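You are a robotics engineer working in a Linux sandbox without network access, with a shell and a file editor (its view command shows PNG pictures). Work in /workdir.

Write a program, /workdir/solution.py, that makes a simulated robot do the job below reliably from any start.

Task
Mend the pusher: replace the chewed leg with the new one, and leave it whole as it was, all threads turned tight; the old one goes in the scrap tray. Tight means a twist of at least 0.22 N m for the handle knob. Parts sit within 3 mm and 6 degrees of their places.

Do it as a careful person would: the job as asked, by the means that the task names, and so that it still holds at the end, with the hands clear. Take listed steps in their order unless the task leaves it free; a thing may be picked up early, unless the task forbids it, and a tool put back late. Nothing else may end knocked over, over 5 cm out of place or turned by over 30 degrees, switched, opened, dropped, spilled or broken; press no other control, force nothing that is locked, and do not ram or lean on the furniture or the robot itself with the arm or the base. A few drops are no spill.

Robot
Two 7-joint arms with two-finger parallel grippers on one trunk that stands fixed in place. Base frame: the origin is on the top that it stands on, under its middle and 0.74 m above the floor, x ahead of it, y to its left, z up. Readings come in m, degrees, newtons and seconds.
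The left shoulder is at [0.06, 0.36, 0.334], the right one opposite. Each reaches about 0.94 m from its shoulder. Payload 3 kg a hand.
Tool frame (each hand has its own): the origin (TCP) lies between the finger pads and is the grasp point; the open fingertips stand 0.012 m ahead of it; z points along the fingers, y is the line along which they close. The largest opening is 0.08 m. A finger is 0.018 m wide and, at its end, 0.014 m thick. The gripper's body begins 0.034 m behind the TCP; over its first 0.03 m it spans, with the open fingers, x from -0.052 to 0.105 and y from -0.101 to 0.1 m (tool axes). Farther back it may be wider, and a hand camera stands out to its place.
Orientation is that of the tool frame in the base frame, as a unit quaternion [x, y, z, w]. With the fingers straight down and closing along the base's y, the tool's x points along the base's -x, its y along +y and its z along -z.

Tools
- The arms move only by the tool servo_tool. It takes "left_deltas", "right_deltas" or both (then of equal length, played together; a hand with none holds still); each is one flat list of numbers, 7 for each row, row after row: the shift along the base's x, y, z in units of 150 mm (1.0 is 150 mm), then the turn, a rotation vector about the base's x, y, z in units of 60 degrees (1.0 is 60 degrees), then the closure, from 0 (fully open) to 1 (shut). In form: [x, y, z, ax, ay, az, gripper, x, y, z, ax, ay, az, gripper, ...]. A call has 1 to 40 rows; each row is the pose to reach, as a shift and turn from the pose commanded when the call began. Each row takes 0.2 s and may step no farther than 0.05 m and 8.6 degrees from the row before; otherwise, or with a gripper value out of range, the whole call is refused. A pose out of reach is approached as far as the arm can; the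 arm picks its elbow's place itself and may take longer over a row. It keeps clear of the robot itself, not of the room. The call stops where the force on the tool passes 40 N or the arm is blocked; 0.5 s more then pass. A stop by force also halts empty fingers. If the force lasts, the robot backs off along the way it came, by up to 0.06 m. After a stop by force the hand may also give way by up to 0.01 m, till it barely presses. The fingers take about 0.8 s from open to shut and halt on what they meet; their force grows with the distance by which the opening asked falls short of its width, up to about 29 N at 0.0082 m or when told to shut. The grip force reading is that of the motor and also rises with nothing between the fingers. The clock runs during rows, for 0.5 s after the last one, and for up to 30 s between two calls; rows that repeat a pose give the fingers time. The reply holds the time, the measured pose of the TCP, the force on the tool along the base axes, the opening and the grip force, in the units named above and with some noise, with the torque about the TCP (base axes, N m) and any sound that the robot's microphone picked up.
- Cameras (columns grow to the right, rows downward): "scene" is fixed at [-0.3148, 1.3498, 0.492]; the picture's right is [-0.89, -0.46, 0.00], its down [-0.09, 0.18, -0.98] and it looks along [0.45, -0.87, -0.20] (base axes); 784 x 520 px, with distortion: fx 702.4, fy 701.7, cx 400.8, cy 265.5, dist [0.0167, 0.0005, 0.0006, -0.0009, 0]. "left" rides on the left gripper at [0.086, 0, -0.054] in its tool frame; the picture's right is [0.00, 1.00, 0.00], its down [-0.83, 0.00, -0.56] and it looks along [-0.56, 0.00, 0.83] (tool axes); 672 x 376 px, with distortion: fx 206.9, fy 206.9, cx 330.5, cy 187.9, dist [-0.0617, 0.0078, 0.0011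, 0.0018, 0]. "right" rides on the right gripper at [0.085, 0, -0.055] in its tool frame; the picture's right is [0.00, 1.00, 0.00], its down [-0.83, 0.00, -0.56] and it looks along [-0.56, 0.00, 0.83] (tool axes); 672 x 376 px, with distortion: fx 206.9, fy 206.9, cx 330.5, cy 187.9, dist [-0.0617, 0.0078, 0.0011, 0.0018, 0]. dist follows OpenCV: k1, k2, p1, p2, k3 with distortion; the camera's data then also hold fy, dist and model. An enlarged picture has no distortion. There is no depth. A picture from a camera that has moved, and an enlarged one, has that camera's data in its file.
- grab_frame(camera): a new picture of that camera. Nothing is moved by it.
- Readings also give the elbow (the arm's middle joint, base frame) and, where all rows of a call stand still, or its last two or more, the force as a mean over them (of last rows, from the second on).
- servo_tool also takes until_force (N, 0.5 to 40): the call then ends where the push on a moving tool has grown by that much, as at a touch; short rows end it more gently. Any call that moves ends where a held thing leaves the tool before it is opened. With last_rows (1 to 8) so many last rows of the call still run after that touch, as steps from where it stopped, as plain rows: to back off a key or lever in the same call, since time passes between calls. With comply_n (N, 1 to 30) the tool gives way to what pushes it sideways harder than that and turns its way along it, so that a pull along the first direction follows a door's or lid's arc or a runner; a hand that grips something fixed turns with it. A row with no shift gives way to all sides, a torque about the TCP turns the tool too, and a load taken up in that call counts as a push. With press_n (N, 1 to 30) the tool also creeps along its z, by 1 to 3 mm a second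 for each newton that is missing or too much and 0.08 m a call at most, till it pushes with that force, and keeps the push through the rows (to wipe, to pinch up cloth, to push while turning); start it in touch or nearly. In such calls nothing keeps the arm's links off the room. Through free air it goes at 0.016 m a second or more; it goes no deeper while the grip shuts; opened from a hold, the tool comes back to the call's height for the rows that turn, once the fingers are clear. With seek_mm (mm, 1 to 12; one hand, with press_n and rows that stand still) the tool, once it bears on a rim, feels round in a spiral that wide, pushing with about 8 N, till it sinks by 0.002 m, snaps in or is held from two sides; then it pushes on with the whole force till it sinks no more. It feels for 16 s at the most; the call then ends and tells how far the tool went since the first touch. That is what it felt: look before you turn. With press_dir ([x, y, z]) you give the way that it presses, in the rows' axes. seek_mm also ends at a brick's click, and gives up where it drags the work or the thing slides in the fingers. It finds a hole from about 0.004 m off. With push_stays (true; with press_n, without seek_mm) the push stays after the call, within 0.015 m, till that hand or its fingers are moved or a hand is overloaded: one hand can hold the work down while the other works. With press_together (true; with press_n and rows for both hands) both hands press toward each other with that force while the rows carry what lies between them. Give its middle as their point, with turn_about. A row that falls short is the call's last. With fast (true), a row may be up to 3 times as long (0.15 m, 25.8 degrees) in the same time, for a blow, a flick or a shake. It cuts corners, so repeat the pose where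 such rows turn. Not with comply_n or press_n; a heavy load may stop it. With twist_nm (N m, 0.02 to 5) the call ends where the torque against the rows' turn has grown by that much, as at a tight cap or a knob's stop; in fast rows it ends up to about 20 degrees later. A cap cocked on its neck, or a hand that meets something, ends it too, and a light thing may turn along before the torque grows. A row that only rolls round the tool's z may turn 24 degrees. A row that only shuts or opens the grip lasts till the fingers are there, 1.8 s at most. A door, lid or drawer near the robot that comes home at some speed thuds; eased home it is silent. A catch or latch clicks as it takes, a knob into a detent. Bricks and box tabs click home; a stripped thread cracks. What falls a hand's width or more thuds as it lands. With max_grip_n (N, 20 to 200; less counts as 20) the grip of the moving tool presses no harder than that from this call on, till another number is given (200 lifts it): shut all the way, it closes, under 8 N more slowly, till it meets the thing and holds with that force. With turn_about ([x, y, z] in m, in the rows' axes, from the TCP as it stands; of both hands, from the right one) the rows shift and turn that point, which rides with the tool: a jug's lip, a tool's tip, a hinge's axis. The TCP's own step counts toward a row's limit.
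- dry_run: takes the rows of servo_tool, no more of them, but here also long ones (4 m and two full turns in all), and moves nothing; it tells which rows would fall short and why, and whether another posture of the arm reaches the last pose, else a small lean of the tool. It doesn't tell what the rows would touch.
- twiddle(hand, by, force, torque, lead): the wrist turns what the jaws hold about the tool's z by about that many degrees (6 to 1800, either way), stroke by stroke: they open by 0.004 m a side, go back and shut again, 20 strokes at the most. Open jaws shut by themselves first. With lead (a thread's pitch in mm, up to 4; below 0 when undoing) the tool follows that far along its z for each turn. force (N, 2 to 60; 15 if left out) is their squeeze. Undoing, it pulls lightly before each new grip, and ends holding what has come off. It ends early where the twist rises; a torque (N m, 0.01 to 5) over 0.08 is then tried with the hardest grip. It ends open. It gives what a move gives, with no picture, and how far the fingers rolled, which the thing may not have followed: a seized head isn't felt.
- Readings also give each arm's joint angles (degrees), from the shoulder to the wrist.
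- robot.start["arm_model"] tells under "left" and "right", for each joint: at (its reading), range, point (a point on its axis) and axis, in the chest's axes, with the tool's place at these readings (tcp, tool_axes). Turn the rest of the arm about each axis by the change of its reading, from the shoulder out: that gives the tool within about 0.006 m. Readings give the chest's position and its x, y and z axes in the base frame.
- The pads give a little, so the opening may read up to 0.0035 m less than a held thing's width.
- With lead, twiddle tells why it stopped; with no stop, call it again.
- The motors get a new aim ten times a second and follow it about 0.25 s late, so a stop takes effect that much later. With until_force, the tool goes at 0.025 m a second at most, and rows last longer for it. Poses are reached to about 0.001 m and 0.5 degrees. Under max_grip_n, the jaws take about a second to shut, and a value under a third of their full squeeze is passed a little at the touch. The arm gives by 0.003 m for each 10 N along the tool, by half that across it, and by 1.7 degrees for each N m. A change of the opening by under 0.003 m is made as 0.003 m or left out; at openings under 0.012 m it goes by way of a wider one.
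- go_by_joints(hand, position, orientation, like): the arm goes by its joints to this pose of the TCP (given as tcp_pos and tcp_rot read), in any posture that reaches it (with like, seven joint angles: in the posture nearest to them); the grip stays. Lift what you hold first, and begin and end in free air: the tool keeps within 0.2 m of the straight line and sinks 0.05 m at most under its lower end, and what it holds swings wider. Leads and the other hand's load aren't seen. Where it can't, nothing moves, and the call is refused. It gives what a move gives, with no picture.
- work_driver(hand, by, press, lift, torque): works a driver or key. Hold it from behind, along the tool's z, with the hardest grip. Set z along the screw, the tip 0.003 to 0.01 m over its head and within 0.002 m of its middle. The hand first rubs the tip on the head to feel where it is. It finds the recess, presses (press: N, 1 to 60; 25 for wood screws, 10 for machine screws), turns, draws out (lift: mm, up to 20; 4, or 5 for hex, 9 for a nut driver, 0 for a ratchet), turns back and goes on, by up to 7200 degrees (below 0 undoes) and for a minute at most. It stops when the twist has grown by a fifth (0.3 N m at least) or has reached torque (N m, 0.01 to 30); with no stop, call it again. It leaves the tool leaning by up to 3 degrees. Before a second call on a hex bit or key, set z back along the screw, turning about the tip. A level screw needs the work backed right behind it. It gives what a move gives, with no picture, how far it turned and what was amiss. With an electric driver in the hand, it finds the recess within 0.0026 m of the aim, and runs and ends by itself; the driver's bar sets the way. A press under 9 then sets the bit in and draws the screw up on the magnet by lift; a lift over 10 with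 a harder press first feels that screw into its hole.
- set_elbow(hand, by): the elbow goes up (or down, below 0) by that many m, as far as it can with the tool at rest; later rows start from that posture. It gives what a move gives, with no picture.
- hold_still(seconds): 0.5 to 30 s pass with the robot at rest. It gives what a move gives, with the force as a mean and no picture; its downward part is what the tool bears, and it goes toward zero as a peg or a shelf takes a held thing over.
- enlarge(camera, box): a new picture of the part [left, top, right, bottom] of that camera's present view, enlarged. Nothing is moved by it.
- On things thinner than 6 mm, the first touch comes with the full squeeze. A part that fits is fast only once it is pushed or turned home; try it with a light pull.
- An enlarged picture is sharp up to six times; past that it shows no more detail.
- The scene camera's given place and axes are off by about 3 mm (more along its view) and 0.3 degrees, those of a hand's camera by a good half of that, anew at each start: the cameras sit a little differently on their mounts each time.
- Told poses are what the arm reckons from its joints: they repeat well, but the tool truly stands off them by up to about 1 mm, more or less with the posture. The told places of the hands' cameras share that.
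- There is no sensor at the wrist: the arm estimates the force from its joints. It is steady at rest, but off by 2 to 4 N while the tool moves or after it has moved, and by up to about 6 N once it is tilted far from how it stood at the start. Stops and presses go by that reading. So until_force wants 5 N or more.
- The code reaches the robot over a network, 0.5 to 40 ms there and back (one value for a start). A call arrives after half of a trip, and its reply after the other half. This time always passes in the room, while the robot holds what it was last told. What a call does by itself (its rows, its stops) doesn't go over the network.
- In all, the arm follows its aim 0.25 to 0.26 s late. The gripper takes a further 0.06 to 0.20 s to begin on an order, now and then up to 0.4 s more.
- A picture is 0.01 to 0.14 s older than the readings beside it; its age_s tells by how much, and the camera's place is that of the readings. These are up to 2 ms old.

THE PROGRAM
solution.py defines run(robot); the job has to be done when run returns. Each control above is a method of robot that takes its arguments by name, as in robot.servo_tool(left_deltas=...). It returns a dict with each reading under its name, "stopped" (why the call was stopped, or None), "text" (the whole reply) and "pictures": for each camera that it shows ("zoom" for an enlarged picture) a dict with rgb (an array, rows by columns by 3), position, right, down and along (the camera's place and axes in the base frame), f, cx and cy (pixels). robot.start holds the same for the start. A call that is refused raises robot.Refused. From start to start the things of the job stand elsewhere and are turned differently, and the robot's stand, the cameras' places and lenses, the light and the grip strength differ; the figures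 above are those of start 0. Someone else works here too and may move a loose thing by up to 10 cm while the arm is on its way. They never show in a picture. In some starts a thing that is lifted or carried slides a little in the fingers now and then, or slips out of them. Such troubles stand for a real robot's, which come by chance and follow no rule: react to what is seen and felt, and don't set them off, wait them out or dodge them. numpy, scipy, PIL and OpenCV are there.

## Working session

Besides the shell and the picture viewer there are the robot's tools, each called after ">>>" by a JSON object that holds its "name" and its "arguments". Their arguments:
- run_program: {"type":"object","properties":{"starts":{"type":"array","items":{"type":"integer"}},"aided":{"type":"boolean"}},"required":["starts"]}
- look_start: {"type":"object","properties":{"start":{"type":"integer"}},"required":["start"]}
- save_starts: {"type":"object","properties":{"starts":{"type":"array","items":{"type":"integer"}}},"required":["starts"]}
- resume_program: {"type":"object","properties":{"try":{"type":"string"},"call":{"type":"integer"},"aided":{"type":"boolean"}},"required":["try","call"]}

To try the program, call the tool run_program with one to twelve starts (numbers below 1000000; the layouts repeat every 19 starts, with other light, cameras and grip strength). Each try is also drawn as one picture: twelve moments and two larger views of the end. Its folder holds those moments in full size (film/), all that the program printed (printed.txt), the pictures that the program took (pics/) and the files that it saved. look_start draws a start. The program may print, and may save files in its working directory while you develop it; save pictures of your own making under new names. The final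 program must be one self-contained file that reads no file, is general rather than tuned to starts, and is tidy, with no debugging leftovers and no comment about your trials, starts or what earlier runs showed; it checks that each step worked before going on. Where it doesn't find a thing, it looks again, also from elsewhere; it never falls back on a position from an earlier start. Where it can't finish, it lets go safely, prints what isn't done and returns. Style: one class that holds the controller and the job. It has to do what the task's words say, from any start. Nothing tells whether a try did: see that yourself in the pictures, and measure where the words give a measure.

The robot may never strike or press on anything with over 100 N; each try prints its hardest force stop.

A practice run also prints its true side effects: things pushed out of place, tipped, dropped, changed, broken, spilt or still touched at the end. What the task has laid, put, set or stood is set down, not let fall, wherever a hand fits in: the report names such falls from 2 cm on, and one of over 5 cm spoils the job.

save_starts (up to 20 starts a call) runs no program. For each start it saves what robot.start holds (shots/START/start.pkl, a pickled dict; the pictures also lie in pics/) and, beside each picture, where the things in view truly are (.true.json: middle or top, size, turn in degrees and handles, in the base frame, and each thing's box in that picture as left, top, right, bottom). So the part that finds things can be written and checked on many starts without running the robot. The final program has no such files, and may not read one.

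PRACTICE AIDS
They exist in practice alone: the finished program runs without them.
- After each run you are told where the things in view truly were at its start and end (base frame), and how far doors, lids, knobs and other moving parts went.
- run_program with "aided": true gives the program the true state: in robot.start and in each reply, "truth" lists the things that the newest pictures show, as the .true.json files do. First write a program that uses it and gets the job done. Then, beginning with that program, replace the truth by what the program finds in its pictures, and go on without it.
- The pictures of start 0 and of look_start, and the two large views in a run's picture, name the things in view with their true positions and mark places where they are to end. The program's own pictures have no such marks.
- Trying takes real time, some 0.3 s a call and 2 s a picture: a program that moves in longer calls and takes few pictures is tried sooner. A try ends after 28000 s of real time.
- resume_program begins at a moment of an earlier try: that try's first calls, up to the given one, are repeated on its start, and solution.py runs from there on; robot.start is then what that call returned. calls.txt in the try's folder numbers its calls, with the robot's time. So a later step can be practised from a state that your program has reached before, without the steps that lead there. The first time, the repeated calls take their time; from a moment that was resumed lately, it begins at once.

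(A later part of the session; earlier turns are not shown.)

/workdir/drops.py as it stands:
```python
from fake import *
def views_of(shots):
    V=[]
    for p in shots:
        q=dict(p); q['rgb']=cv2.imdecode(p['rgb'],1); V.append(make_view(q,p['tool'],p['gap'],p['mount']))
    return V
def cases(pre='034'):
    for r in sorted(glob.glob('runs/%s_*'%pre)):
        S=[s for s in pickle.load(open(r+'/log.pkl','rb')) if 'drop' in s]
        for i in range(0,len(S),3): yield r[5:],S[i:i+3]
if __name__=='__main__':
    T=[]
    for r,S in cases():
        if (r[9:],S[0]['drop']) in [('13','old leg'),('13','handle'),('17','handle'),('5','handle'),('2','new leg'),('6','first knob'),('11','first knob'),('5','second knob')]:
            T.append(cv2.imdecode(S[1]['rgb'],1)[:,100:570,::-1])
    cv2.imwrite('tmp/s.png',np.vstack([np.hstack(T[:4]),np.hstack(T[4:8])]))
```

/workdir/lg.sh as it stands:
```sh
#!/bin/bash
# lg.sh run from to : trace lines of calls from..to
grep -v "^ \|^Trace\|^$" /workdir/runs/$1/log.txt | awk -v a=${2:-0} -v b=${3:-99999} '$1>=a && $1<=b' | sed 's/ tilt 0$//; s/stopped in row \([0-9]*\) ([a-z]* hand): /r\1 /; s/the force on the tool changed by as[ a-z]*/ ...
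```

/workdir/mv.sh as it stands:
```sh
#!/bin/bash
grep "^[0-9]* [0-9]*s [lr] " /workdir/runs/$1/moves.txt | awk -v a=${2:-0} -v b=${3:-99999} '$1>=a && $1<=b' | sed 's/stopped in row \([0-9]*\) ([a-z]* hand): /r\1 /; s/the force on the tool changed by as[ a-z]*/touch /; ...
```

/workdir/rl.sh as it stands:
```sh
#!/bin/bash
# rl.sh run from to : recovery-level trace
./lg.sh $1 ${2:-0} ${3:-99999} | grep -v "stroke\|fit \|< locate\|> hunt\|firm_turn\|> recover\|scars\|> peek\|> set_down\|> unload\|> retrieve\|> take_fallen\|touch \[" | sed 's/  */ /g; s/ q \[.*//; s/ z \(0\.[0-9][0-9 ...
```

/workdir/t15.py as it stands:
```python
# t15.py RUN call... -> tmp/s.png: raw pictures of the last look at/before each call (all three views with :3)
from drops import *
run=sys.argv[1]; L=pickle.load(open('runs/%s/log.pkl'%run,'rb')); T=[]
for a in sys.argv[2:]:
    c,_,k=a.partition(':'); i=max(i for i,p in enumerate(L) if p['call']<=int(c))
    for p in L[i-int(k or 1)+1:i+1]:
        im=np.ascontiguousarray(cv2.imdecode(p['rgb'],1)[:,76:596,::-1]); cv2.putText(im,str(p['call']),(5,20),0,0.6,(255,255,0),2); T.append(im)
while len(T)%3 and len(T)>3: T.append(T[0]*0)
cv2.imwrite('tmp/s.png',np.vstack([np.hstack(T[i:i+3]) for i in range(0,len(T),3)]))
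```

>>> {"name": "run_program", "arguments": {"starts": [2,5,6,8,10,11,16,3], "aided": true}}

```text
start 2: the program ran to its end; ended at 1027 s after 695 calls; force stops 0; side effects: none; picture: runs/036_start2/film.png
truly, at the start (base frame, m): pusher sole middle [0.226, 0.037, 0.039], turned -34.0 degrees; leg middle [0.219, -0.221, 0.022], turned -13.0 degrees; leg middle [0.236, 0.052, 0.022], turned 146.0 degrees; pusher handle middle [0.226, 0.037, 0.092], turned -34.0 degrees; handle knob middle [0.146, 0.092, 0.076], turned -34.0 degrees; handle knob middle [0.308, -0.018, 0.076], turned -34.0 degrees; chewed leg middle [0.216, 0.023, 0.022], turned -34.0 degrees; scrap top [0.405, -0.17, 0.004], turned -90.0 degrees; pusher leaflet middle [0.571, 0.06, 0.133], turned -89.0 degrees; scrap tray middle [0.405, -0.17, 0.015], turned -90.0 degrees; clamp knob middle [0.4, 0.402, 0.013], turned -70.0 degrees; clamp knob middle [0.4, 0.477, 0.013], turned -90.0 degrees; feather middle [0.308, 0.418, 0.008], turned -90.0 degrees; feather middle [0.309, 0.466, 0.008], turned -93.0 degrees; spacer middle [0.395, 0.545, 0.014], turned -90.0 degrees; feather middle [0.225, 0.417, 0.008], turned -88.0 degrees
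truly, at the end (base frame, m): pusher sole middle [0.232, 0.046, 0.039], turned -27.0 degrees; leg middle [0.224, 0.03, 0.022], turned -28.0 degrees; leg middle [0.24, 0.062, 0.022], turned 152.0 degrees; riser middle [0.232, 0.047, 0.041], turned -27.0 degrees; pusher handle middle [0.232, 0.047, 0.092], turned -27.0 degrees; handle knob middle [0.144, 0.091, 0.076], turned -144.0 degrees; handle knob middle [0.318, 0.001, 0.076], turned 179.0 degrees; chewed leg middle [0.407, -0.169, 0.026], turned -90.0 degrees; scrap top [0.405, -0.17, 0.004], turned -90.0 degrees; feather middle [0.308, 0.605, 0.008], turned -88.0 degrees; feather middle [0.226, 0.607, 0.008], turned -93.0 degrees; feather board leaflet middle [0.594, 0.77, 0.133], turned -90.0 degrees; spacer middle [0.395, 0.605, 0.014], turned -90.0 degrees
Trying to fit the new leg: the fingers missed the new leg
Trying to fit the new leg: the new leg slipped out of the fingers
The pusher is mended.

start 5: the program ran to its end; ended at 1061 s after 552 calls; force stops 0; side effects: none; picture: runs/036_start5/film.png
truly, at the start (base frame, m): pusher sole middle [0.317, 0.103, 0.039], turned -161.0 degrees; leg middle [0.171, -0.181, 0.022], turned -176.0 degrees; riser middle [0.317, 0.103, 0.041], turned -161.0 degrees; pusher handle middle [0.317, 0.103, 0.092], turned -161.0 degrees; handle knob middle [0.409, 0.135, 0.076], turned -161.0 degrees; handle knob middle [0.224, 0.071, 0.076], turned -161.0 degrees; chewed leg middle [0.311, 0.12, 0.022], turned -161.0 degrees; scrap top [0.455, -0.17, 0.004], turned -90.0 degrees; clamp knob middle [0.45, 0.402, 0.013], turned -70.0 degrees; pusher leaflet middle [0.614, 0.093, 0.133], turned -89.0 degrees; clamp knob middle [0.45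, 0.477, 0.013], turned -90.0 degrees; spacer middle [0.445, 0.545, 0.014], turned -90.0 degrees; feather middle [0.358, 0.418, 0.008], turned -90.0 degrees; scrap tray middle [0.455, -0.17, 0.015], turned -90.0 degrees; spacer middle [0.445, 0.605, 0.014], turned -90.0 degrees
truly, at the end (base frame, m): pusher sole middle [0.316, 0.105, 0.039], turned -156.0 degrees; leg middle [0.171, -0.181, 0.022], turned -176.0 degrees; leg middle [0.323, 0.089, 0.022], turned 24.0 degrees; riser middle [0.54, -0.34, 0.013], turned -141.0 degrees; pusher handle middle [0.4, 0.26, 0.038], turned -140.0 degrees; handle knob middle [0.339, -0.059, 0.013], turned 94.0 degrees; handle knob middle [0.379, 0.019, 0.013], turned -54.0 degrees; chewed leg middle [0.461, -0.095, 0.031], turned -113.0 degrees; scrap top [0.455, -0.17, 0.004], turned -90.0 degrees; feather middle [0.276, 0.607, 0.008], turned -93.0 degrees; feather middle [0.358, 0.605, 0.008], turned -88.0 degrees
Trying to take the handle off: the handle slipped out of the fingers
Trying to put the old leg in the scrap tray: the old leg slipped out of the fingers
Trying to put the old leg in the scrap tray: the old leg is nowhere to be seen
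Trying to put the old leg in the scrap tray: the old leg is nowhere to be seen
Trying to put the old leg in the scrap tray: the old leg is nowhere to be seen
Trying to put the old leg in the scrap tray: the old leg is nowhere to be seen
Trying to put the old leg in the scrap tray: the old leg is nowhere to be seen
Trying to put the old leg in the scrap tray: the old leg is nowhere to be seen
Trying to put the old leg in the scrap tray: the old leg is nowhere to be seen
Not done: put the old leg in the scrap tray, fit the new leg, fit the riser, fit the handle, fit the second knob, fit the first knob, put the pusher back in its place

start 6: the program ran to its end; ended at 1184 s after 795 calls; force stops 0; side effects: none; picture: runs/036_start6/film.png
truly, at the start (base frame, m): pusher sole middle [0.425, 0.211, 0.039], turned -120.0 degrees; leg middle [0.307, -0.243, 0.022], turned -87.0 degrees; leg middle [0.44, 0.203, 0.022], turned 60.0 degrees; riser middle [0.425, 0.211, 0.041], turned -120.0 degrees; pusher handle middle [0.425, 0.211, 0.092], turned -120.0 degrees; handle knob middle [0.473, 0.296, 0.076], turned -120.0 degrees; handle knob middle [0.376, 0.126, 0.076], turned -120.0 degrees; chewed leg middle [0.41, 0.22, 0.022], turned -120.0 degrees; scrap top [0.455, -0.12, 0.004], turned -90.0 degrees; pusher leaflet middle [0.624, 0.095, 0.133], turned -89.0 degrees; clamp knob middle [0.45, 0.452, 0.013], turned -70.0 degrees; clamp knob middle [0.45, 0.527, 0.013], turned -90.0 degrees; feather middle [0.358, 0.468, 0.008], turned -90.0 degrees; feather middle [0.359, 0.516, 0.008], turned -93.0 degrees; scrap tray middle [0.455, -0.12, 0.015], turned -90.0 degrees; spacer middle [0.445, 0.595, 0.014], turned -90.0 degrees
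truly, at the end (base frame, m): pusher sole middle [0.502, 0.212, 0.039], turned -76.0 degrees; leg middle [0.485, 0.208, 0.022], turned -76.0 degrees; leg middle [0.519, 0.216, 0.022], turned 104.0 degrees; riser middle [0.502, 0.213, 0.041], turned -76.0 degrees; pusher handle middle [0.502, 0.212, 0.092], turned -76.0 degrees; handle knob middle [0.477, 0.307, 0.076], turned 175.0 degrees; handle knob middle [0.526, 0.118, 0.076], turned 108.0 degrees; chewed leg middle [0.455, -0.122, 0.026], turned -91.0 degrees; scrap top [0.455, -0.12, 0.004], turned -90.0 degrees; feather middle [0.276, 0.657, 0.008], turned -93.0 degrees; feather middle [0.358, 0.655, 0.008], turned -88.0 degrees; feather middle [0.275, 0.609, 0.008], turned -90.0 degrees; feather middle [0.359, 0.609, 0.008], turned -92.0 degrees; spacer middle [0.445, 0.655, 0.014], turned -90.0 degrees
Trying to take the first knob off: the first knob slipped out of the fingers
Trying to take the riser off: the riser slipped out of the fingers
Trying to take the riser off: the fingers landed on the riser
Trying to fit the new leg: the new leg slipped out of the fingers
Trying to fit the handle: the handle has shifted in the fingers
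The pusher is mended.

start 8: the program ran to its end; ended at 1398 s after 880 calls; force stops 0; side effects: none; picture: runs/036_start8/film.png
truly, at the start (base frame, m): pusher sole middle [0.336, 0.096, 0.039], turned -52.0 degrees; leg middle [0.275, -0.233, 0.022], turned -96.0 degrees; leg middle [0.35, 0.107, 0.022], turned 128.0 degrees; riser middle [0.336, 0.096, 0.041], turned -52.0 degrees; pusher handle middle [0.336, 0.096, 0.092], turned -52.0 degrees; handle knob middle [0.275, 0.172, 0.076], turned -52.0 degrees; handle knob middle [0.397, 0.019, 0.076], turned -52.0 degrees; chewed leg middle [0.322, 0.085, 0.022], turned -52.0 degrees; scrap top [0.405, -0.22, 0.004], turned -90.0 degrees; pusher leaflet middle [0.566, 0.002, 0.133], turned -88.0 degrees; clamp knob middle [0.4, 0.352, 0.013], turned -70.0 degrees; clamp knob middle [0.4, 0.427, 0.013], turned -90.0 degrees; scrap tray middle [0.405, -0.22, 0.015], turned -90.0 degrees; feather middle [0.308, 0.368, 0.008], turned -90.0 degrees; spacer middle [0.395, 0.495, 0.014], turned -90.0 degrees; feather middle [0.309, 0.416, 0.008], turned -93.0 degrees
truly, at the end (base frame, m): pusher sole middle [0.338, 0.095, 0.039], turned -49.0 degrees; leg middle [0.324, 0.083, 0.022], turned -50.0 degrees; leg middle [0.351, 0.106, 0.022], turned 130.0 degrees; riser middle [0.337, 0.095, 0.041], turned -49.0 degrees; pusher handle middle [0.337, 0.094, 0.092], turned -49.0 degrees; handle knob middle [0.275, 0.169, 0.076], turned -30.0 degrees; handle knob middle [0.402, 0.021, 0.076], turned 47.0 degrees; chewed leg middle [0.406, -0.227, 0.016], turned -91.0 degrees; scrap top [0.411, -0.22, 0.004], turned -91.0 degrees; feather board leaflet middle [0.594, 0.72, 0.133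], turned -90.0 degrees
Trying to put the old leg in the scrap tray: the old leg slipped out of the fingers
Trying to fit the new leg: the new leg slipped out of the fingers
Trying to fit the riser: the riser slipped out of the fingers
Trying to fit the handle: the handle slipped out of the fingers
Trying to fit the first knob: the first knob slipped out of the fingers
The pusher is mended.

start 10: the program ran to its end; ended at 1456 s after 903 calls; force stops 1, the hardest at 40 N; side effects: none; picture: runs/036_start10/film.png
truly, at the start (base frame, m): pusher sole middle [0.227, 0.073, 0.039], turned -117.0 degrees; leg middle [0.193, -0.094, 0.022], turned 173.0 degrees; leg middle [0.243, 0.065, 0.022], turned 63.0 degrees; riser middle [0.227, 0.073, 0.041], turned -117.0 degrees; pusher handle middle [0.227, 0.073, 0.092], turned -117.0 degrees; handle knob middle [0.272, 0.16, 0.076], turned -117.0 degrees; handle knob middle [0.182, -0.015, 0.076], turned -117.0 degrees; chewed leg middle [0.212, 0.081, 0.022], turned -117.0 degrees; scrap top [0.301, -0.27, 0.004], turned -166.0 degrees; pusher leaflet middle [0.562, 0.125, 0.133], turned -94.0 degrees; scrap tray middle [0.301, -0.27, 0.015], turned -166.0 degrees; clamp knob middle [0.45, 0.402, 0.013], turned -70.0 degrees; clamp knob middle [0.45, 0.477, 0.013], turned -90.0 degrees; feather middle [0.358, 0.418, 0.008], turned -90.0 degrees; feather middle [0.359, 0.466, 0.008], turned -93.0 degrees
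truly, at the end (base frame, m): pusher sole middle [0.237, 0.06, 0.039], turned -124.0 degrees; leg middle [0.222, 0.07, 0.022], turned -124.0 degrees; leg middle [0.251, 0.051, 0.022], turned 56.0 degrees; riser middle [0.237, 0.061, 0.041], turned -124.0 degrees; pusher handle middle [0.237, 0.061, 0.092], turned -124.0 degrees; handle knob middle [0.291, 0.141, 0.076], turned -130.0 degrees; handle knob middle [0.182, -0.02, 0.076], turned 84.0 degrees; chewed leg middle [0.3, -0.27, 0.026], turned -167.0 degrees; scrap top [0.301, -0.27, 0.004], turned -166.0 degrees; feather middle [0.276, 0.607, 0.008], turned -93.0 degrees; feather middle [0.358, 0.605, 0.008], turned -88.0 degrees
Trying to put the old leg in the scrap tray: the right hand was stopped: stopped in row 2 (right hand): the force on the tool passed its limit at 40 N (the readings are from after the stop); the commanded pose is now the measured one
Trying to fit the riser: the riser slipped out of the fingers
Trying to fit the handle: the handle slipped out of the fingers
Trying to fit the first knob: the first knob is out of sight
Trying to fit the first knob: the fingers missed the first knob
The pusher is mended.

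start 11: the program ran to its end; ended at 1309 s after 857 calls; force stops 0; side effects: none; picture: runs/036_start11/film.png
truly, at the start (base frame, m): pusher sole middle [0.217, 0.07, 0.039], turned -164.0 degrees; leg middle [0.23, -0.182, 0.022], turned -37.0 degrees; leg middle [0.222, 0.053, 0.022], turned 16.0 degrees; riser middle [0.217, 0.07, 0.041], turned -164.0 degrees; pusher handle middle [0.217, 0.07, 0.092], turned -164.0 degrees; handle knob middle [0.311, 0.096, 0.076], turned -164.0 degrees; handle knob middle [0.122, 0.043, 0.076], turned -164.0 degrees; chewed leg middle [0.213, 0.087, 0.022], turned -164.0 degrees; scrap top [0.405, -0.17, 0.004], turned -90.0 degrees; clamp knob middle [0.4, 0.402, 0.013], turned -70.0 degrees; clamp knob middle [0.4, 0.477, 0.013], turned -90.0 degrees; pusher leaflet middle [0.568, 0.023, 0.133], turned -92.0 degrees; spacer middle [0.395, 0.545, 0.014], turned -90.0 degrees; feather middle [0.308, 0.418, 0.008], turned -90.0 degrees; feather middle [0.309, 0.466, 0.008], turned -93.0 degrees; spacer middle [0.395, 0.605, 0.014], turned -90.0 degrees
truly, at the end (base frame, m): pusher sole middle [0.217, 0.07, 0.039], turned -164.0 degrees; leg middle [0.212, 0.087, 0.022], turned -164.0 degrees; leg middle [0.221, 0.053, 0.022], turned 16.0 degrees; riser middle [0.217, 0.07, 0.041], turned -164.0 degrees; pusher handle middle [0.217, 0.07, 0.092], turned -165.0 degrees; handle knob middle [0.31, 0.097, 0.076], turned 169.0 degrees; handle knob middle [0.123, 0.044, 0.076], turned 56.0 degrees; chewed leg middle [0.408, -0.167, 0.026], turned -90.0 degrees; scrap top [0.408, -0.17, 0.004], turned -91.0 degrees; feather middle [0.308, 0.605, 0.008], turned -88.0 degrees; feather middle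 [0.226, 0.607, 0.008], turned -93.0 degrees; feather board leaflet middle [0.594, 0.77, 0.133], turned -90.0 degrees; spacer middle [0.395, 0.605, 0.014], turned -90.0 degrees
Trying to take the handle off: the handle slipped out of the fingers
Trying to fit the new leg: the new leg slipped out of the fingers
Trying to fit the riser: the riser slipped out of the fingers
Trying to fit the first knob: the sole is out of sight
The pusher is mended.

start 16: the program ran to its end; ended at 4347 s after 2345 calls; force stops 0; side effects: none; picture: runs/036_start16/film.png
truly, at the start (base frame, m): pusher sole middle [0.361, 0.12, 0.039], turned -96.0 degrees; leg middle [0.288, -0.356, 0.022], turned 55.0 degrees; leg middle [0.378, 0.118, 0.022], turned 84.0 degrees; riser middle [0.361, 0.12, 0.041], turned -96.0 degrees; pusher handle middle [0.361, 0.12, 0.092], turned -96.0 degrees; handle knob middle [0.37, 0.216, 0.076], turned -96.0 degrees; handle knob middle [0.351, 0.021, 0.076], turned -96.0 degrees; chewed leg middle [0.343, 0.122, 0.022], turned -96.0 degrees; pusher leaflet middle [0.559, -0.104, 0.133], turned -89.0 degrees; clamp knob middle [0.45, 0.377, 0.013], turned -90.0 degrees; spacer middle [0.445, 0.445, 0.014], turned -90.0 degrees; clamp knob middle [0.45, 0.302, 0.013], turned -70.0 degrees; spacer middle [0.445, 0.505, 0.014], turned -90.0 degrees; feather middle [0.359, 0.366, 0.008], turned -93.0 degrees; feather middle [0.358, 0.411, 0.008], turned -89.0 degrees; feather middle [0.358, 0.318, 0.008], turned -90.0 degrees
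truly, at the end (base frame, m): pusher sole middle [0.359, 0.121, 0.039], turned -84.0 degrees; leg middle [0.341, 0.119, 0.022], turned -84.0 degrees; leg middle [0.377, 0.123, 0.022], turned 96.0 degrees; riser middle [0.36, 0.121, 0.041], turned -84.0 degrees; pusher handle middle [0.36, 0.121, 0.092], turned -84.0 degrees; handle knob middle [0.349, 0.218, 0.076], turned 3.0 degrees; handle knob middle [0.371, 0.024, 0.076], turned 46.0 degrees; chewed leg middle [0.271, -0.156, 0.026], turned -1.0 degrees; scrap top [0.271, -0.156, 0.004], turned -1.0 degrees
Trying to take the second knob off: the second knob slipped out of the fingers
Trying to take the second knob off: the second knob slipped out of the fingers
Trying to take the second knob off: the fingers landed on the second knob
Trying to take the second knob off: the second knob slipped out of the fingers
Trying to take the handle off: the handle slipped out of the fingers
Trying to put the old leg in the scrap tray: the old leg slipped out of the fingers
Trying to put the old leg in the scrap tray: the old leg can't be stood up
Trying to put the old leg in the scrap tray: the old leg can't be stood up
Trying to put the old leg in the scrap tray: the old leg can't be stood up
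Trying to put the old leg in the scrap tray: the old leg can't be stood up
Trying to put the old leg in the scrap tray: the old leg slipped out of the fingers
Trying to fit the riser: the riser slipped out of the fingers
Trying to fit the riser: the fingers landed on the riser
Trying to fit the handle: the handle has shifted in the fingers
Trying to fit the handle: the handle did not come to stand
Trying to fit the second knob: the second knob is out of sight
Trying to fit the second knob: the second knob slipped out of the fingers
Trying to fit the second knob: the second knob can't be stood up
Trying to fit the second knob: the second knob can't be stood up
Trying to fit the second knob: the left hand has no way to [0.24 0.   0.21]
The pusher is mended.

start 3: the program ran to its end; ended at 1337 s after 856 calls; force stops 2, the hardest at 40 N; side effects: none; picture: runs/036_start3/film.png
truly, at the start (base frame, m): pusher sole middle [0.172, -0.029, 0.039], turned -106.0 degrees; leg middle [0.358, -0.131, 0.022], turned -83.0 degrees; leg middle [0.189, -0.034, 0.022], turned 74.0 degrees; riser middle [0.172, -0.029, 0.041], turned -106.0 degrees; pusher handle middle [0.172, -0.029, 0.092], turned -106.0 degrees; handle knob middle [0.199, 0.064, 0.076], turned -106.0 degrees; handle knob middle [0.144, -0.124, 0.076], turned -106.0 degrees; chewed leg middle [0.155, -0.024, 0.022], turned -106.0 degrees; scrap top [0.406, 0.144, 0.004], turned 54.0 degrees; pusher leaflet middle [0.634, 0.05, 0.133], turned -90.0 degrees; clamp knob middle [0.45, 0.402, 0.013], turned -70.0 degrees; scrap tray middle [0.406, 0.144, 0.015], turned 54.0 degrees; clamp knob middle [0.45, 0.477, 0.013], turned -90.0 degrees; feather middle [0.358, 0.418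, 0.008], turned -90.0 degrees; feather middle [0.359, 0.466, 0.008], turned -93.0 degrees
truly, at the end (base frame, m): pusher sole middle [0.185, -0.037, 0.039], turned -104.0 degrees; leg middle [0.167, -0.032, 0.022], turned -104.0 degrees; leg middle [0.202, -0.041, 0.022], turned 76.0 degrees; riser middle [0.185, -0.037, 0.041], turned -104.0 degrees; pusher handle middle [0.185, -0.037, 0.092], turned -104.0 degrees; handle knob middle [0.208, 0.058, 0.076], turned 172.0 degrees; handle knob middle [0.161, -0.133, 0.076], turned -70.0 degrees; chewed leg middle [0.409, 0.145, 0.026], turned 53.0 degrees; scrap top [0.406, 0.144, 0.004], turned 54.0 degrees; feather middle [0.276, 0.607, 0.008], turned -93.0 degrees; feather middle [0.358, 0.605, 0.008], turned -88.0 degrees
Trying to put the old leg in the scrap tray: the right hand was stopped: stopped in row 2 (right hand): the force on the tool passed its limit at 40 N (the readings are from after the stop); the commanded pose is now the measured one
Trying to fit the riser: the fingers landed on the riser
Trying to fit the handle: the handle slipped out of the fingers
Trying to fit the handle: the handle slipped out of the fingers
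Trying to fit the handle: the handle has shifted in the fingers
Trying to fit the second knob: the second knob is out of sight
The pusher is mended.
```

```bash
cd /workdir; for r in 10 3; do n=$(grep "passed its limit" runs/036_start$r/log.txt | head -1 | cut -d' ' -f1); ./lg.sh 036_start$r $((n-16)) $((n+1)) | tail -16 | sed 's/  */ /g'; W=200 ./mv.sh 036_start$r $((n-4)) $n ; echo; done; grep "passed its limit" runs/036_start3/log.txt | cut -c1-200; grep "fit sole" runs/036_start6/log.txt | awk '{ if ($9*$9+$10*$10>64 || $15*$15>25) print }' | sed 's/  */ /g' | cut -c1-150
```

```text
276 423s < close_in riser None gap 0.0296 38.6 z 0.0575 q [ 61 16 7 149 -7 15 9]
278 425s fit riser/right n1 sup 0.92 d 0.0 -0.0 -0.8 | 0.0 -0.3 0.2 err -0.6 0.1 -0.1 -0.7 tilt 1
279 425s < choose riser right cost 1.3 goal [ 0.48 -0.2 ] -55
279 425s > set_down riser r
283 432s stop: r5 touch [ 0.4998 -0.2278 0.0295] F [0.4, 0.0, -0.9] Tz 0.12
283 433s < lower -0.0001 gap 0.0296 39.0 z 0.0295 q [ 11 24 5 143 -7 13 -103]
285 435s > scrap old leg r
286 435s < choose old leg tray right cost 5.3 goal [ 0.302 -0.268] -166
286 435s > pick old leg r
290 441s fit sole/None n1 sup 0.87 d 0.4 0.5 0.0 | -0.0 0.0 0.1 err -0.5 0.3 0.6 -0.6
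290 441s fit old leg/sole n1 sup 0.75 d 0.2 -0.2 0.0 | 0.0 0.3 -0.0 err 0.4 0.5 0.6 -0.7
290 441s < scars 0.1559
291 441s stop: r2 the force on the tool passed its limit [0.2421 0.1611 0.0873] F [0.8, 1.4, -1.3] Tz 0.0
291 443s SETBACK the right hand was stopped: r2 the force on the tool passed its limit at 40 N (the readings are from after the stop); the commanded
291 443s > recover r
288 440s r n16 4.4s to [0.2423 0.1615 0.1146] 65.3 err [ 0.2 -0.6 0.2] [-0. -0.3 0. ] gap 0.0795 F [2.4, 0.1, -2.3] Tz 0.01 q [ 35 25 35 126 -25 36 -157] {} 
291 443s r n2 1.4s to [0.2423 0.1609 0.0696] 65.3 err [ 0.1 -0.3 -17.7] [-0.4 -0.2 0.1] gap 0.0392 F [0.8, 1.4, -1.3] Tz 0.0 q [ 72 24 -1 126 0 30 -174] {} r2 the force on the tool passed its limit at

283 444s fit riser/left n1 sup 0.91 d -0.1 0.2 0.1 | -0.0 -0.3 0.0 err 0.8 0.3 -0.4 0.1
284 444s < choose riser left cost 1.1 goal [ 0.44 -0.1 ] -88
284 444s > set_down riser l
288 449s stop: r6 touch [ 0.4385 -0.0664 0.0289] F [1.7, 1.5, -0.4] Tz 0.04
288 451s < lower -0.0002 gap 0.0297 43.2 z 0.0289 q [ 38 35 9 120 -12 26 -31]
290 453s > scrap old leg l
294 460s < choose old leg tray right cost 4.0 goal [0.41 0.142] 55
294 460s > pick old leg r
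298 470s fit sole/None n1 sup 0.90 d -1.9 -0.3 -0.3 | -0.0 0.1 0.0 err -1.1 -0.5 -0.5 0.2
298 470s fit old leg/sole n1 sup 0.92 d 0.9 -0.1 -0.9 | 0.0 -0.1 -0.1 err -0.0 -0.7 -1.5 0.2
298 470s < scars 0.0853
299 470s stop: r2 the force on the tool passed its limit [0.1677 0.0589 0.0786] F [-1.4, 0.8, -0.5] Tz -0.02
299 472s SETBACK the right hand was stopped: r2 the force on the tool passed its limit at 40 N (the readings are from after the stop); the commanded
299 472s > recover r
296 469s r n38 8.9s to [0.1674 0.0571 0.1137] 77.2 err [-0.1 -0. 0.6] [-0. -0.5 -0.4] gap 0.0798 F [-1.2, 0.3, 0.8] Tz 0.01 q [ 41 7 33 150 -10 24 -175] {} 
299 472s r n2 1.4s to [0.1673 0.0582 0.0675] 77.2 err [ 0.8 0.2 -11.1] [-0.1 -0.2 0.2] gap 0.0315 F [-1.4, 0.8, -0.5] Tz -0.02 q [ 75 12 0 150 0 18 -181] {} r2 the force on the tool passed its limit a

299 470s     stop: stopped in row 2 (right hand): the force on the tool passed its limit  [0.1677 0.0589 0.0786] F [-1.4, 0.8, -0.5] Tz -0.02
299 472s   SETBACK the right hand was stopped: stopped in row 2 (right hand): the force on the tool passed its limit at 40 N (the readings are from after the stop); the commanded pose is now the measu
385 614s     stop: stopped in row 14 (left hand): the force on the tool passed its limit  [ 0.4722 -0.0504  0.0384] F [-0.5, 0.5, 3.0] Tz 0.01
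17 21s fit sole/None n3 sup 0.59 d 126.7 212.8 -2.1 | -0.0 0.0 60.0 err 2.5 -0.5 -2.6 0.0 tilt 0
163 276s fit sole/None n1 sup 0.15 d -0.8 19.5 -0.7 | 0.1 0.0 12.6 err 14.5 -51.2 -1.7 -31.8 tilt 0
163 276s fit sole/None n3 sup 0.67 d -26.1 66.1 0.1 | 0.1 -0.0 44.0 err -0.1 -0.2 -1.0 -0.5 tilt 0
669 1006s fit sole/None n1 sup 0.68 d 0.7 8.0 -0.1 | 0.0 0.1 -3.4 err 0.2 -1.6 -1.6 0.1 tilt 0
```

```bash
cd /workdir; ./lg.sh 036_start3 378 400 | sed 's/  */ /g'; W=200 ./mv.sh 036_start3 382 386; ./lg.sh 036_start6 148 166 | sed 's/  */ /g' | grep -v "fit first"; W=200 ./mv.sh 036_start6 150 163 | sed 's/err.*gap/gap/; s/q \[.*//'
```

```text
379 601s fit sole/None n1 sup 0.90 d 0.1 -0.1 -0.8 | -0.0 -0.0 0.1 err 0.6 -1.0 -0.9 -0.2
379 601s fit handle/None n1 sup 0.92 d 1.3 -0.7 -0.0 | 0.0 0.0 0.0 err 1.3 -0.7 -0.0 0.1
379 601s fit second knob/None n3 sup 0.84 d -0.1 0.4 -0.4 | 0.0 0.0 0.9 err -1.0 -0.3 -0.1 1.1
379 601s fit tray/None n1 sup 0.80 d -1.1 0.9 -0.3 | 0.0 0.1 0.6 err 1.7 -0.0 -0.8 0.1
379 601s located riser True at [-83. 299. 14.] yaw 15 tilt 0 err 1.0 -1.1 -0.1 0.2
379 601s < locate riser 1.0
379 601s < settled riser 0.0
379 601s > take_fallen riser l
379 601s > drag riser l
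384 611s stop: r12 touch [ 0.4811 -0.0173 0.0381] F [0.0, 0.1, 4.1] Tz 0.04
385 614s stop: r14 the force on the tool passed its limit [ 0.4722 -0.0504 0.0384] F [-0.5, 0.5, 3.0] Tz 0.01
386 619s > hunt riser l
395 632s fit sole/None n1 sup 0.94 d 0.1 0.5 0.6 | 0.0 -0.0 0.1 err 0.7 -0.6 -0.3 -0.2
395 632s fit first knob/None n3 sup 0.90 d 0.1 0.4 0.4 | -0.0 0.0 -5.2 err 1.0 0.2 -0.1 -4.5
395 632s fit second knob/None n3 sup 0.92 d 0.3 -0.4 0.2 | -0.0 0.0 -2.8 err -0.6 -0.7 0.1 -1.7
395 632s fit tray/None n1 sup 0.80 d -0.6 -0.1 -0.3 | -0.0 0.1 0.4 err 1.1 -0.2 -1.1 0.5
395 632s located riser True at [-60. 298. 13.] yaw 15 tilt 0 err 0.2 -0.6 0.1 0.2
395 632s < locate riser 1.0
395 632s < settled riser 1.0
395 632s > assemble riser l
396 632s < choose riser sole left cost 16.3 goal [ 0.171 -0.03 ] -103
396 632s > pick riser l
399 643s fit riser/None n1 sup 0.96 d -0.3 0.4 -0.1 | 0.0 -0.0 -0.1 err -0.1 -0.2 -0.1 0.1
382 610s l n5 8.6s to [ 0.481 -0.017 0.2 ] 165.0 err [-0. 0.5 0.6] [0.3 0.2 0.1] gap 0.05 F [-0.4, -0.6, 1.4] Tz 0.0 q [ 38 13 3 123 -1 44 27] {} 
383 611s l n4 1.3s to [ 0.481 -0.017 0.068] 165.0 err [-0.6 0.3 0.2] [-0. -0.1 -0.1] gap 0.0 F [-1.7, 0.8, 1.7] Tz -0.06 q [ 41 28 1 124 -1 28 27] {} 
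384 614s l n14 2.9s to [ 0.481 -0.017 0.026] 165.0 err [ -0.2 -0.2 -12.1] [-0. -0.2 -0.1] gap 0.0 F [0.0, 0.1, 4.1] Tz 0.04 q [ 41 32 1 122 -1 25 28] {'until_force': 6} r12 touch ; the commanded pose 
385 617s l n14 3.1s to [ 0.4707 -0.0559 0.0381] 165.1 err [ 0. 5.7 -0.3] [0. 0.1 0.1] gap 0.0 F [-0.5, 0.5, 3.0] Tz 0.01 q [ 44 34 1 119 -1 27 31] {'press_n': 6} r14 the force on the tool passed its l
386 619s l n5 1.6s to [ 0.4722 -0.0504 0.2 ] 164.9 err [ 0.1 0.9 -0.1] [-0. -0.1 -0.1] gap 0.0 F [0.6, 0.1, 0.6] Tz 0.0 q [ 43 15 2 120 -1 45 30] {} 
153 250s fit sole/None n1 sup 0.62 d -0.6 -0.3 -0.2 | -0.1 -0.0 -0.1 err 0.1 -1.1 -1.4 -0.4
153 250s located first knob True at [-98. 0. 85.] yaw 39 tilt 2 err -0.3 0.5 0.2 -0.3
153 250s < locate first knob 1.0
153 250s < settled first knob 1.0
153 250s > take_off first knob l
153 250s > unscrew first knob l
157 267s fit sole/None n1 sup 0.70 d 0.0 0.2 0.4 | 0.0 -0.1 -0.0 err 0.1 -0.9 -1.0 -0.4
159 270s < reach_knob first knob 0.0
161 275s < stroke first knob u 2150 rise 8.3 (7.5) yaw 38.5 turned 105 False gap 0.0333
163 276s fit sole/None n1 sup 0.15 d -0.8 19.5 -0.7 | 0.1 0.0 12.6 err 14.5 -51.2 -1.7 -31.8
163 276s fit sole/None n3 sup 0.67 d -26.1 66.1 0.1 | 0.1 -0.0 44.0 err -0.1 -0.2 -1.0 -0.5
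165 281s < stroke first knob u 2255 rise 7.7 (7.8) yaw 41.4 turned 103 False gap 0.0326
152 250s l n15 3.7s to [0.41 0.22 0.21] -131.8 gap 0.0159 F [-0.7, 0.1, 0.4] Tz -0.23 
156 267s l n22 16.8s to [0.4721 0.2964 0.154 ] 62.6 gap 0.0799 F [-0.1, -0.2, 0.3] Tz -0.11 
158 268s l n1 1.7s to [0.4724 0.2963 0.119 ] 62.6 gap 0.0459 F [0.1, 0.2, 0.7] Tz -0.08 
159 270s l n6 1.7s to [0.4724 0.2963 0.094 ] 62.6 gap 0.0459 F [-0.3, 1.1, 0.0] Tz -0.17 
160 273s l n5 2.8s to [0.4724 0.2963 0.094 ] 11.1 gap 0.0318 F [0.0, -0.4, 0.1] Tz -0.22 
161 275s l n5 1.6s to [0.4724 0.2963 0.0943] 116.6 gap 0.0333 F [-2.2, -1.7, 0.2] Tz -0.45 
162 276s l n1 0.9s to [0.4722 0.2961 0.0942] 116.5 gap 0.0462 F [-1.5, -0.2, -0.3] Tz -0.17 
```

```bash
cd /workdir; python t15.py 036_start3 379:3 395:3; cp tmp/s.png tmp/s1.png; n=$(grep "DROP old leg" runs/036_start5/log.txt | cut -d' ' -f1); ./rl.sh 036_start5 $n 99999 | head -12; python t15.py 036_start5 $((n+13)):3;  python -c "
import cv2,numpy as np
cv2.imwrite('tmp/s.png',np.vstack([cv2.imread('tmp/s1.png'),cv2.imread('tmp/s.png')]))"; ./lg.sh 036_start3 360 370 | sed 's/  */ /g'
```

```text
335 530s DROP old leg z 43
336 531s SETBACK the old leg slipped out of the fingers
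348 546s located old leg False at [-40. 284. 22.] yaw 53 tilt 0 err 41.8 16.4 -9.5 9.9 tilt 90
348 546s > overview r
361 572s located old leg True at [-59. 249. 46.] yaw -136 tilt 151 err -2.0 16.1 -7.5 0.4 tilt 90
370 598s located old leg False at [-58. 250. 46.] yaw -137 tilt 151 err -2.0 16.1 -7.5 0.4 tilt 90
370 598s > overview r
383 625s located old leg True at [-58. 250. 47.] yaw -137 tilt 151 err -2.0 16.4 -8.0 0.4 tilt 90
392 651s located old leg False at [-58. 250. 47.] yaw -137 tilt 151 err -2.0 16.4 -8.0 0.4 tilt 90
392 651s > overview r
405 678s located old leg False at [-58. 250. 47.] yaw -137 tilt 151 err -2.0 16.4 -8.0 0.4 tilt 90
405 678s SETBACK the old leg is nowhere to be seen
362 582s fit sole/None n1 sup 0.85 d -0.0 -0.1 0.1 | 0.0 0.0 -0.4 err 0.5 -0.9 -0.1 -0.4
362 582s fit new leg/sole n1 sup 0.84 d -0.1 -0.2 0.4 | 0.0 0.3 -0.1 err 0.4 -0.2 0.3 -0.5
362 582s > assemble riser l
363 582s < choose riser sole left cost 2.9 goal [ 0.171 -0.029] -103
363 582s > pick riser l
366 584s fit riser/None n1 sup 0.96 d -0.4 -0.1 0.3 | 0.0 -0.0 -0.2 err 1.0 -0.6 0.2 0.1
368 585s stop: r6 touch [ 0.4382 -0.0666 0.0381] F [0.3, -1.1, 0.5] Tz -0.01
368 587s SETBACK the fingers landed on the riser
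368 587s > recover l
370 589s > retrieve riser l
370 589s > hunt riser l
```

View /workdir/tmp/s.png

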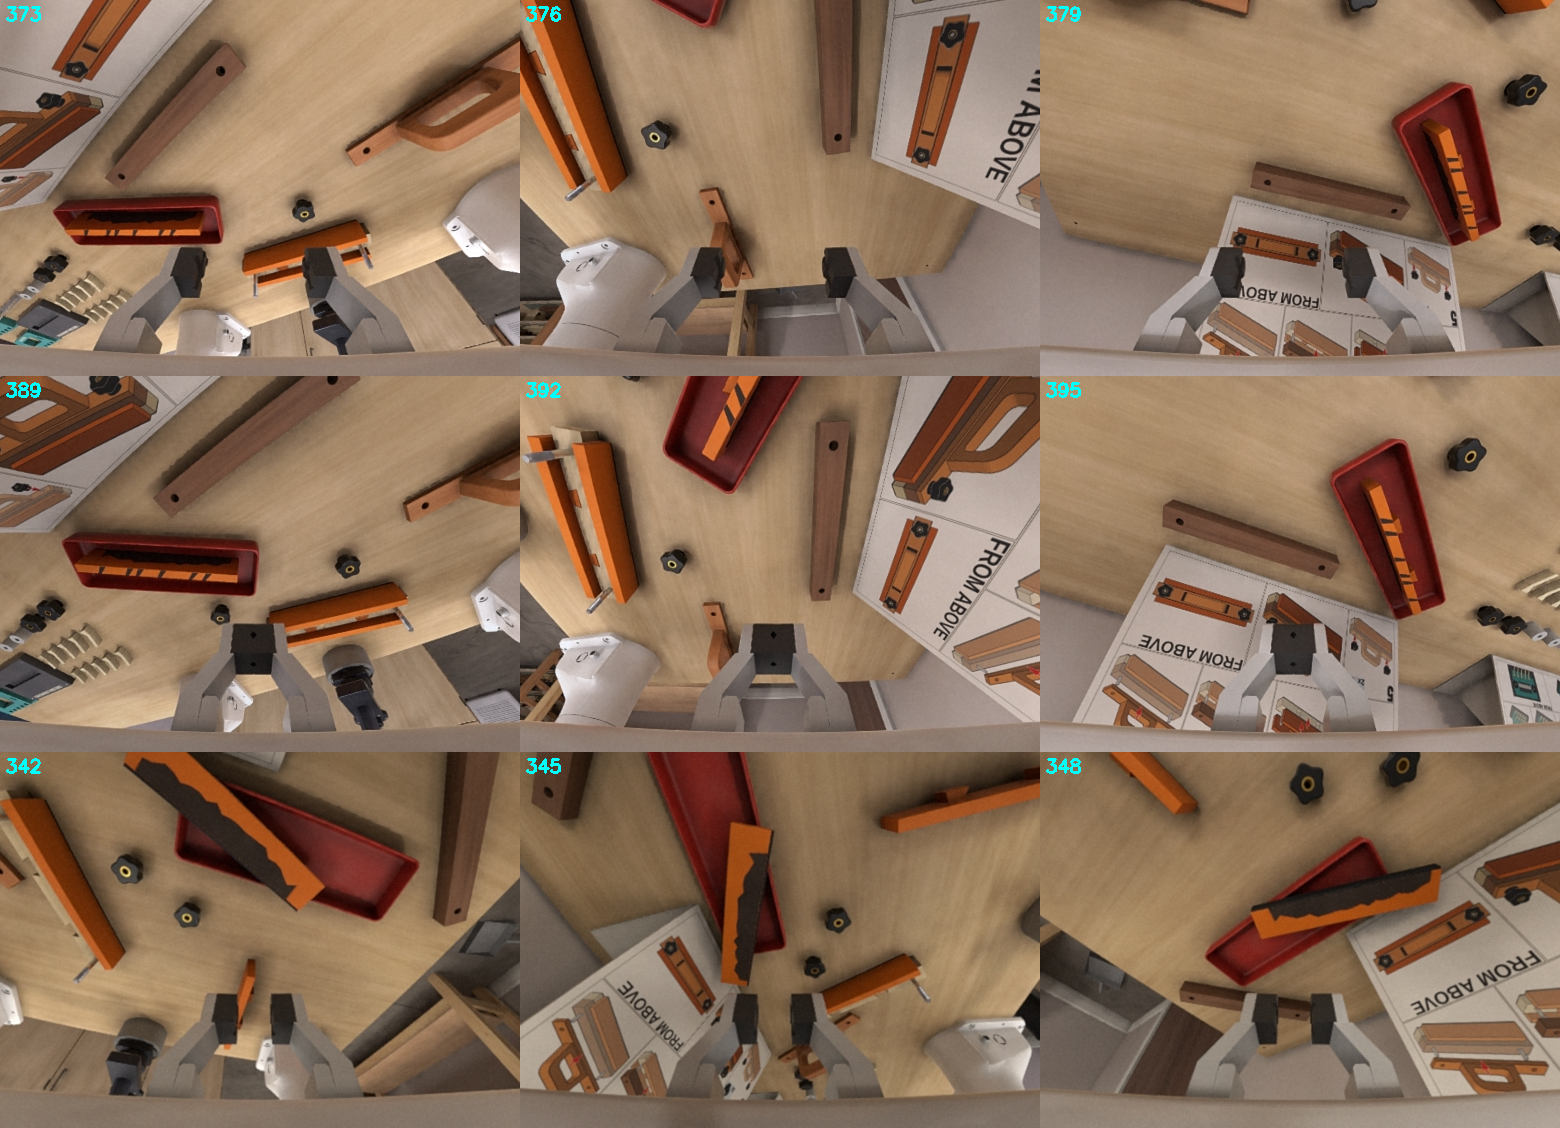

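```bash
cd /workdir; n=$(grep "DROP old leg" runs/036_start16/log.txt | cut -d' ' -f1); W=110 ./rl.sh 036_start16 $n 99999 | grep -v "settled\|< choose" | head -42
```

```text
604 1152s DROP old leg z 79
605 1153s SETBACK the old leg slipped out of the fingers
617 1166s located old leg True at [196. -48. 12.] yaw -79 tilt 90 err -1.2 -0.3 0.4 0.4 tilt 90
617 1166s > drag old leg l
633 1204s located old leg True at [175. -15. 12.] yaw -80 tilt 90 err -2.0 -0.4 0.3 0.3 tilt 90
639 1224s < close_in old leg None gap 0.0424 37.8 z0.015
645 1232s < lower -0.0006 gap 0.0424 38.0 z0.014
656 1250s located old leg True at [161. -4. 11.] yaw -64 tilt 90 err -1.8 -0.3 -0.0 0.4 tilt 90
662 1270s < close_in old leg None gap 0.0424 37.4 z0.015
668 1278s < lower 0.0007 gap 0.0424 38.1 z0.016
679 1295s located old leg True at [161. -4. 12.] yaw -65 tilt 90 err -1.2 -0.0 -0.5 0.3 tilt 90
685 1316s < close_in old leg None gap 0.0424 37.8 z0.015
691 1324s < lower 0.0001 gap 0.0424 37.8 z0.015
702 1341s located old leg True at [162. -5. 12.] yaw -65 tilt 90 err -1.3 -0.2 -0.3 0.2 tilt 90
708 1361s < close_in old leg None gap 0.0424 37.7 z0.015
714 1369s < lower -0.0001 gap 0.0424 37.6 z0.015
725 1386s located old leg True at [161. -4. 11.] yaw -65 tilt 90 err -1.7 -0.3 -0.3 0.1 tilt 90
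731 1406s < close_in old leg None gap 0.0424 37.4 z0.015
737 1414s < lower -0.0001 gap 0.0424 37.6 z0.015
748 1431s located old leg True at [161. -4. 11.] yaw -65 tilt 90 err -1.8 -0.3 -0.7 0.2 tilt 90
754 1452s < close_in old leg None gap 0.0424 38.2 z0.016
760 1460s < lower 0.0006 gap 0.0424 37.9 z0.016
762 1462s SETBACK the old leg can't be stood up
776 1485s located old leg True at [161. -5. 11.] yaw -65 tilt 90 err 0.3 0.2 0.3 0.1 tilt 90
783 1509s < close_in old leg None gap 0.0424 38.6 z0.013
789 1517s < lower 0.0002 gap 0.0424 37.6 z0.013
800 1532s located old leg True at [160. -3. 11.] yaw -65 tilt 90 err 0.8 0.1 0.2 0.2 tilt 90
806 1553s < close_in old leg None gap 0.0424 37.9 z0.015
812 1561s < lower 0.0013 gap 0.0424 37.9 z0.016
823 1577s located old leg True at [160. -2. 11.] yaw -65 tilt 90 err 0.4 0.1 -0.0 -0.3 tilt 90
829 1598s < close_in old leg None gap 0.0424 37.9 z0.016
835 1606s < lower 0.0005 gap 0.0424 38.1 z0.016
846 1621s located old leg True at [159. -2. 11.] yaw -65 tilt 90 err 0.1 0.0 -0.4 -0.1 tilt 90
852 1642s < close_in old leg None gap 0.0424 38.1 z0.015
858 1649s < lower 0.0004 gap 0.0424 38.0 z0.015
869 1665s located old leg True at [160. -2. 11.] yaw -65 tilt 90 err 0.3 0.1 -0.1 -0.1 tilt 90
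875 1684s < close_in old leg None gap 0.0424 38.0 z0.016
881 1692s < lower 0.0007 gap 0.0424 37.9 z0.016
892 1707s located old leg True at [160. -2. 11.] yaw -65 tilt 90 err 0.3 0.1 -0.1 -0.2 tilt 90
898 1726s < close_in old leg None gap 0.0424 38.1 z0.016
904 1734s < lower 0.0007 gap 0.0424 38.2 z0.016
915 1750s located old leg True at [159. -3. 11.] yaw -65 tilt 90 err 0.3 0.3 0.7 -0.1 tilt 90
```

```bash
cd /workdir; n=$(grep "DROP second" runs/036_start16/log.txt | head -1 | cut -d' ' -f1); W=120 ./rl.sh 036_start16 $n 480 | grep -v "settled" | head -44; n=$(grep "DROP second" runs/036_start16/log.txt | tail -1| cut -d' ' -f1); echo; W=120 ./rl.sh 036_start16 $n 99999 | grep -v "settled\|< choose" | head -50
```

```text
1625 2979s DROP second knob z 43
1626 2981s SETBACK the second knob slipped out of the fingers
1640 3004s located second knob True at [177. -86. 17.] yaw 39 tilt 90 err 0.5 1.1 0.7 -35.9 tilt 90
1646 3022s < close_in second knob None gap 0.033 38.2 z0.017
1651 3031s < lower 0.0323 gap 0.033 38.0 z0.052
1662 3049s located second knob True at [ 147. -112. 16.] yaw 63 tilt 93 err -0.5 0.5 0.4 -31.5 tilt 90
1669 3070s < close_in second knob None gap 0.033 38.3 z0.016
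1674 3077s < lower 0.042 gap 0.033 38.2 z0.062
1685 3096s located second knob True at [ 160. -155. 14.] yaw 27 tilt 179 err 0.1 1.3 -1.8 -0.3 tilt 180
1692 3123s < close_in second knob None gap 0.0323 38.4 z0.017
1699 3140s < lower -0.0003 gap 0.0323 37.8 z0.019
1710 3158s located second knob True at [ 132. -149. 16.] yaw -116 tilt 91 err -0.1 -1.6 -0.4 34.4 tilt 90
1717 3180s < close_in second knob None gap 0.0332 38.2 z0.017
1722 3188s < lower 0.0102 gap 0.0332 38.2 z0.028
1733 3206s located second knob True at [ 150. -129. 16.] yaw 61 tilt 89 err -1.0 1.0 -0.3 0.4 tilt 90
1739 3226s < close_in second knob None gap 0.033 38.2 z0.016
1744 3233s < lower 0.0297 gap 0.033 38.0 z0.048
1755 3251s located second knob True at [ 171. -139. 14.] yaw 23 tilt 178 err -1.1 1.3 -1.2 0.5 tilt 180
1761 3274s < close_in second knob None gap 0.0323 38.6 z0.016
1768 3291s < lower -0.0 gap 0.0323 38.0 z0.019
1779 3305s located second knob True at [ 132. -125. 16.] yaw 66 tilt 90 err 0.8 2.1 -0.6 -35.7 tilt 90
1786 3326s < close_in second knob None gap 0.033 38.4 z0.016
1791 3334s < lower 0.0305 gap 0.033 37.7 z0.050
1793 3336s SETBACK the second knob can't be stood up
1804 3354s located second knob True at [ 141. -111. 17.] yaw 59 tilt 95 err -2.1 0.9 -0.5 -29.3 tilt 90
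1810 3373s < close_in second knob None gap 0.033 37.6 z0.017
1815 3382s < lower 0.0082 gap 0.033 37.9 z0.028
1826 3400s located second knob True at [ 170. -107. 17.] yaw 69 tilt 93 err 0.7 2.6 -0.6 35.3 tilt 90
1832 3421s < close_in second knob None gap 0.0332 38.2 z0.017
1837 3429s < lower 0.0111 gap 0.0332 37.6 z0.028
1848 3447s located second knob True at [ 141. -112. 16.] yaw -125 tilt 90 err -1.2 -1.6 -0.0 -0.1 tilt 90
1854 3466s < close_in second knob None gap 0.033 37.7 z0.017
1859 3475s < lower 0.0082 gap 0.033 37.7 z0.028
1870 3493s located second knob True at [ 167. -104. 17.] yaw -118 tilt 94 err -1.3 -1.9 -0.3 -4.9 tilt 90
1876 3514s < close_in second knob None gap 0.0332 38.0 z0.016
1881 3522s < lower 0.0123 gap 0.0332 38.0 z0.029
1892 3540s located second knob True at [ 144. -110. 17.] yaw 68 tilt 94 err -2.4 1.2 -0.8 -31.1 tilt 90
1898 3558s < close_in second knob None gap 0.033 37.9 z0.017
1903 3566s < lower 0.0324 gap 0.033 38.4 z0.052
1914 3584s located second knob True at [ 142. -114. 16.] yaw -132 tilt 90 err -1.6 -1.1 0.1 -0.2 tilt 90
1920 3602s < close_in second knob None gap 0.033 37.8 z0.017
1926 3611s < lower 0.0037 gap 0.033 37.9 z0.024
1937 3630s located second knob True at [ 167. -111. 16.] yaw 71 tilt 94 err -1.5 1.5 -0.5 -31.5 tilt 90
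1944 3651s < close_in second knob None gap 0.0332 37.6 z0.016
1949 3659s < lower 0.0093 gap 0.0332 37.5 z0.026
1951 3661s SETBACK the second knob can't be stood up
1962 3678s located second knob True at [ 170. -108. 16.] yaw -113 tilt 85 err 0.8 -2.2 0.5 -2.2 tilt 90
1970 3709s < close_in second knob None gap 0.0332 37.8 z0.017
1976 3722s < lower 0.0016 gap 0.0332 37.9 z0.022
1979 3725s dry: (row 1: joint 1 at its end (1 is at the shoulder); short by 0.018 m and 0.0 degrees; another posture
```

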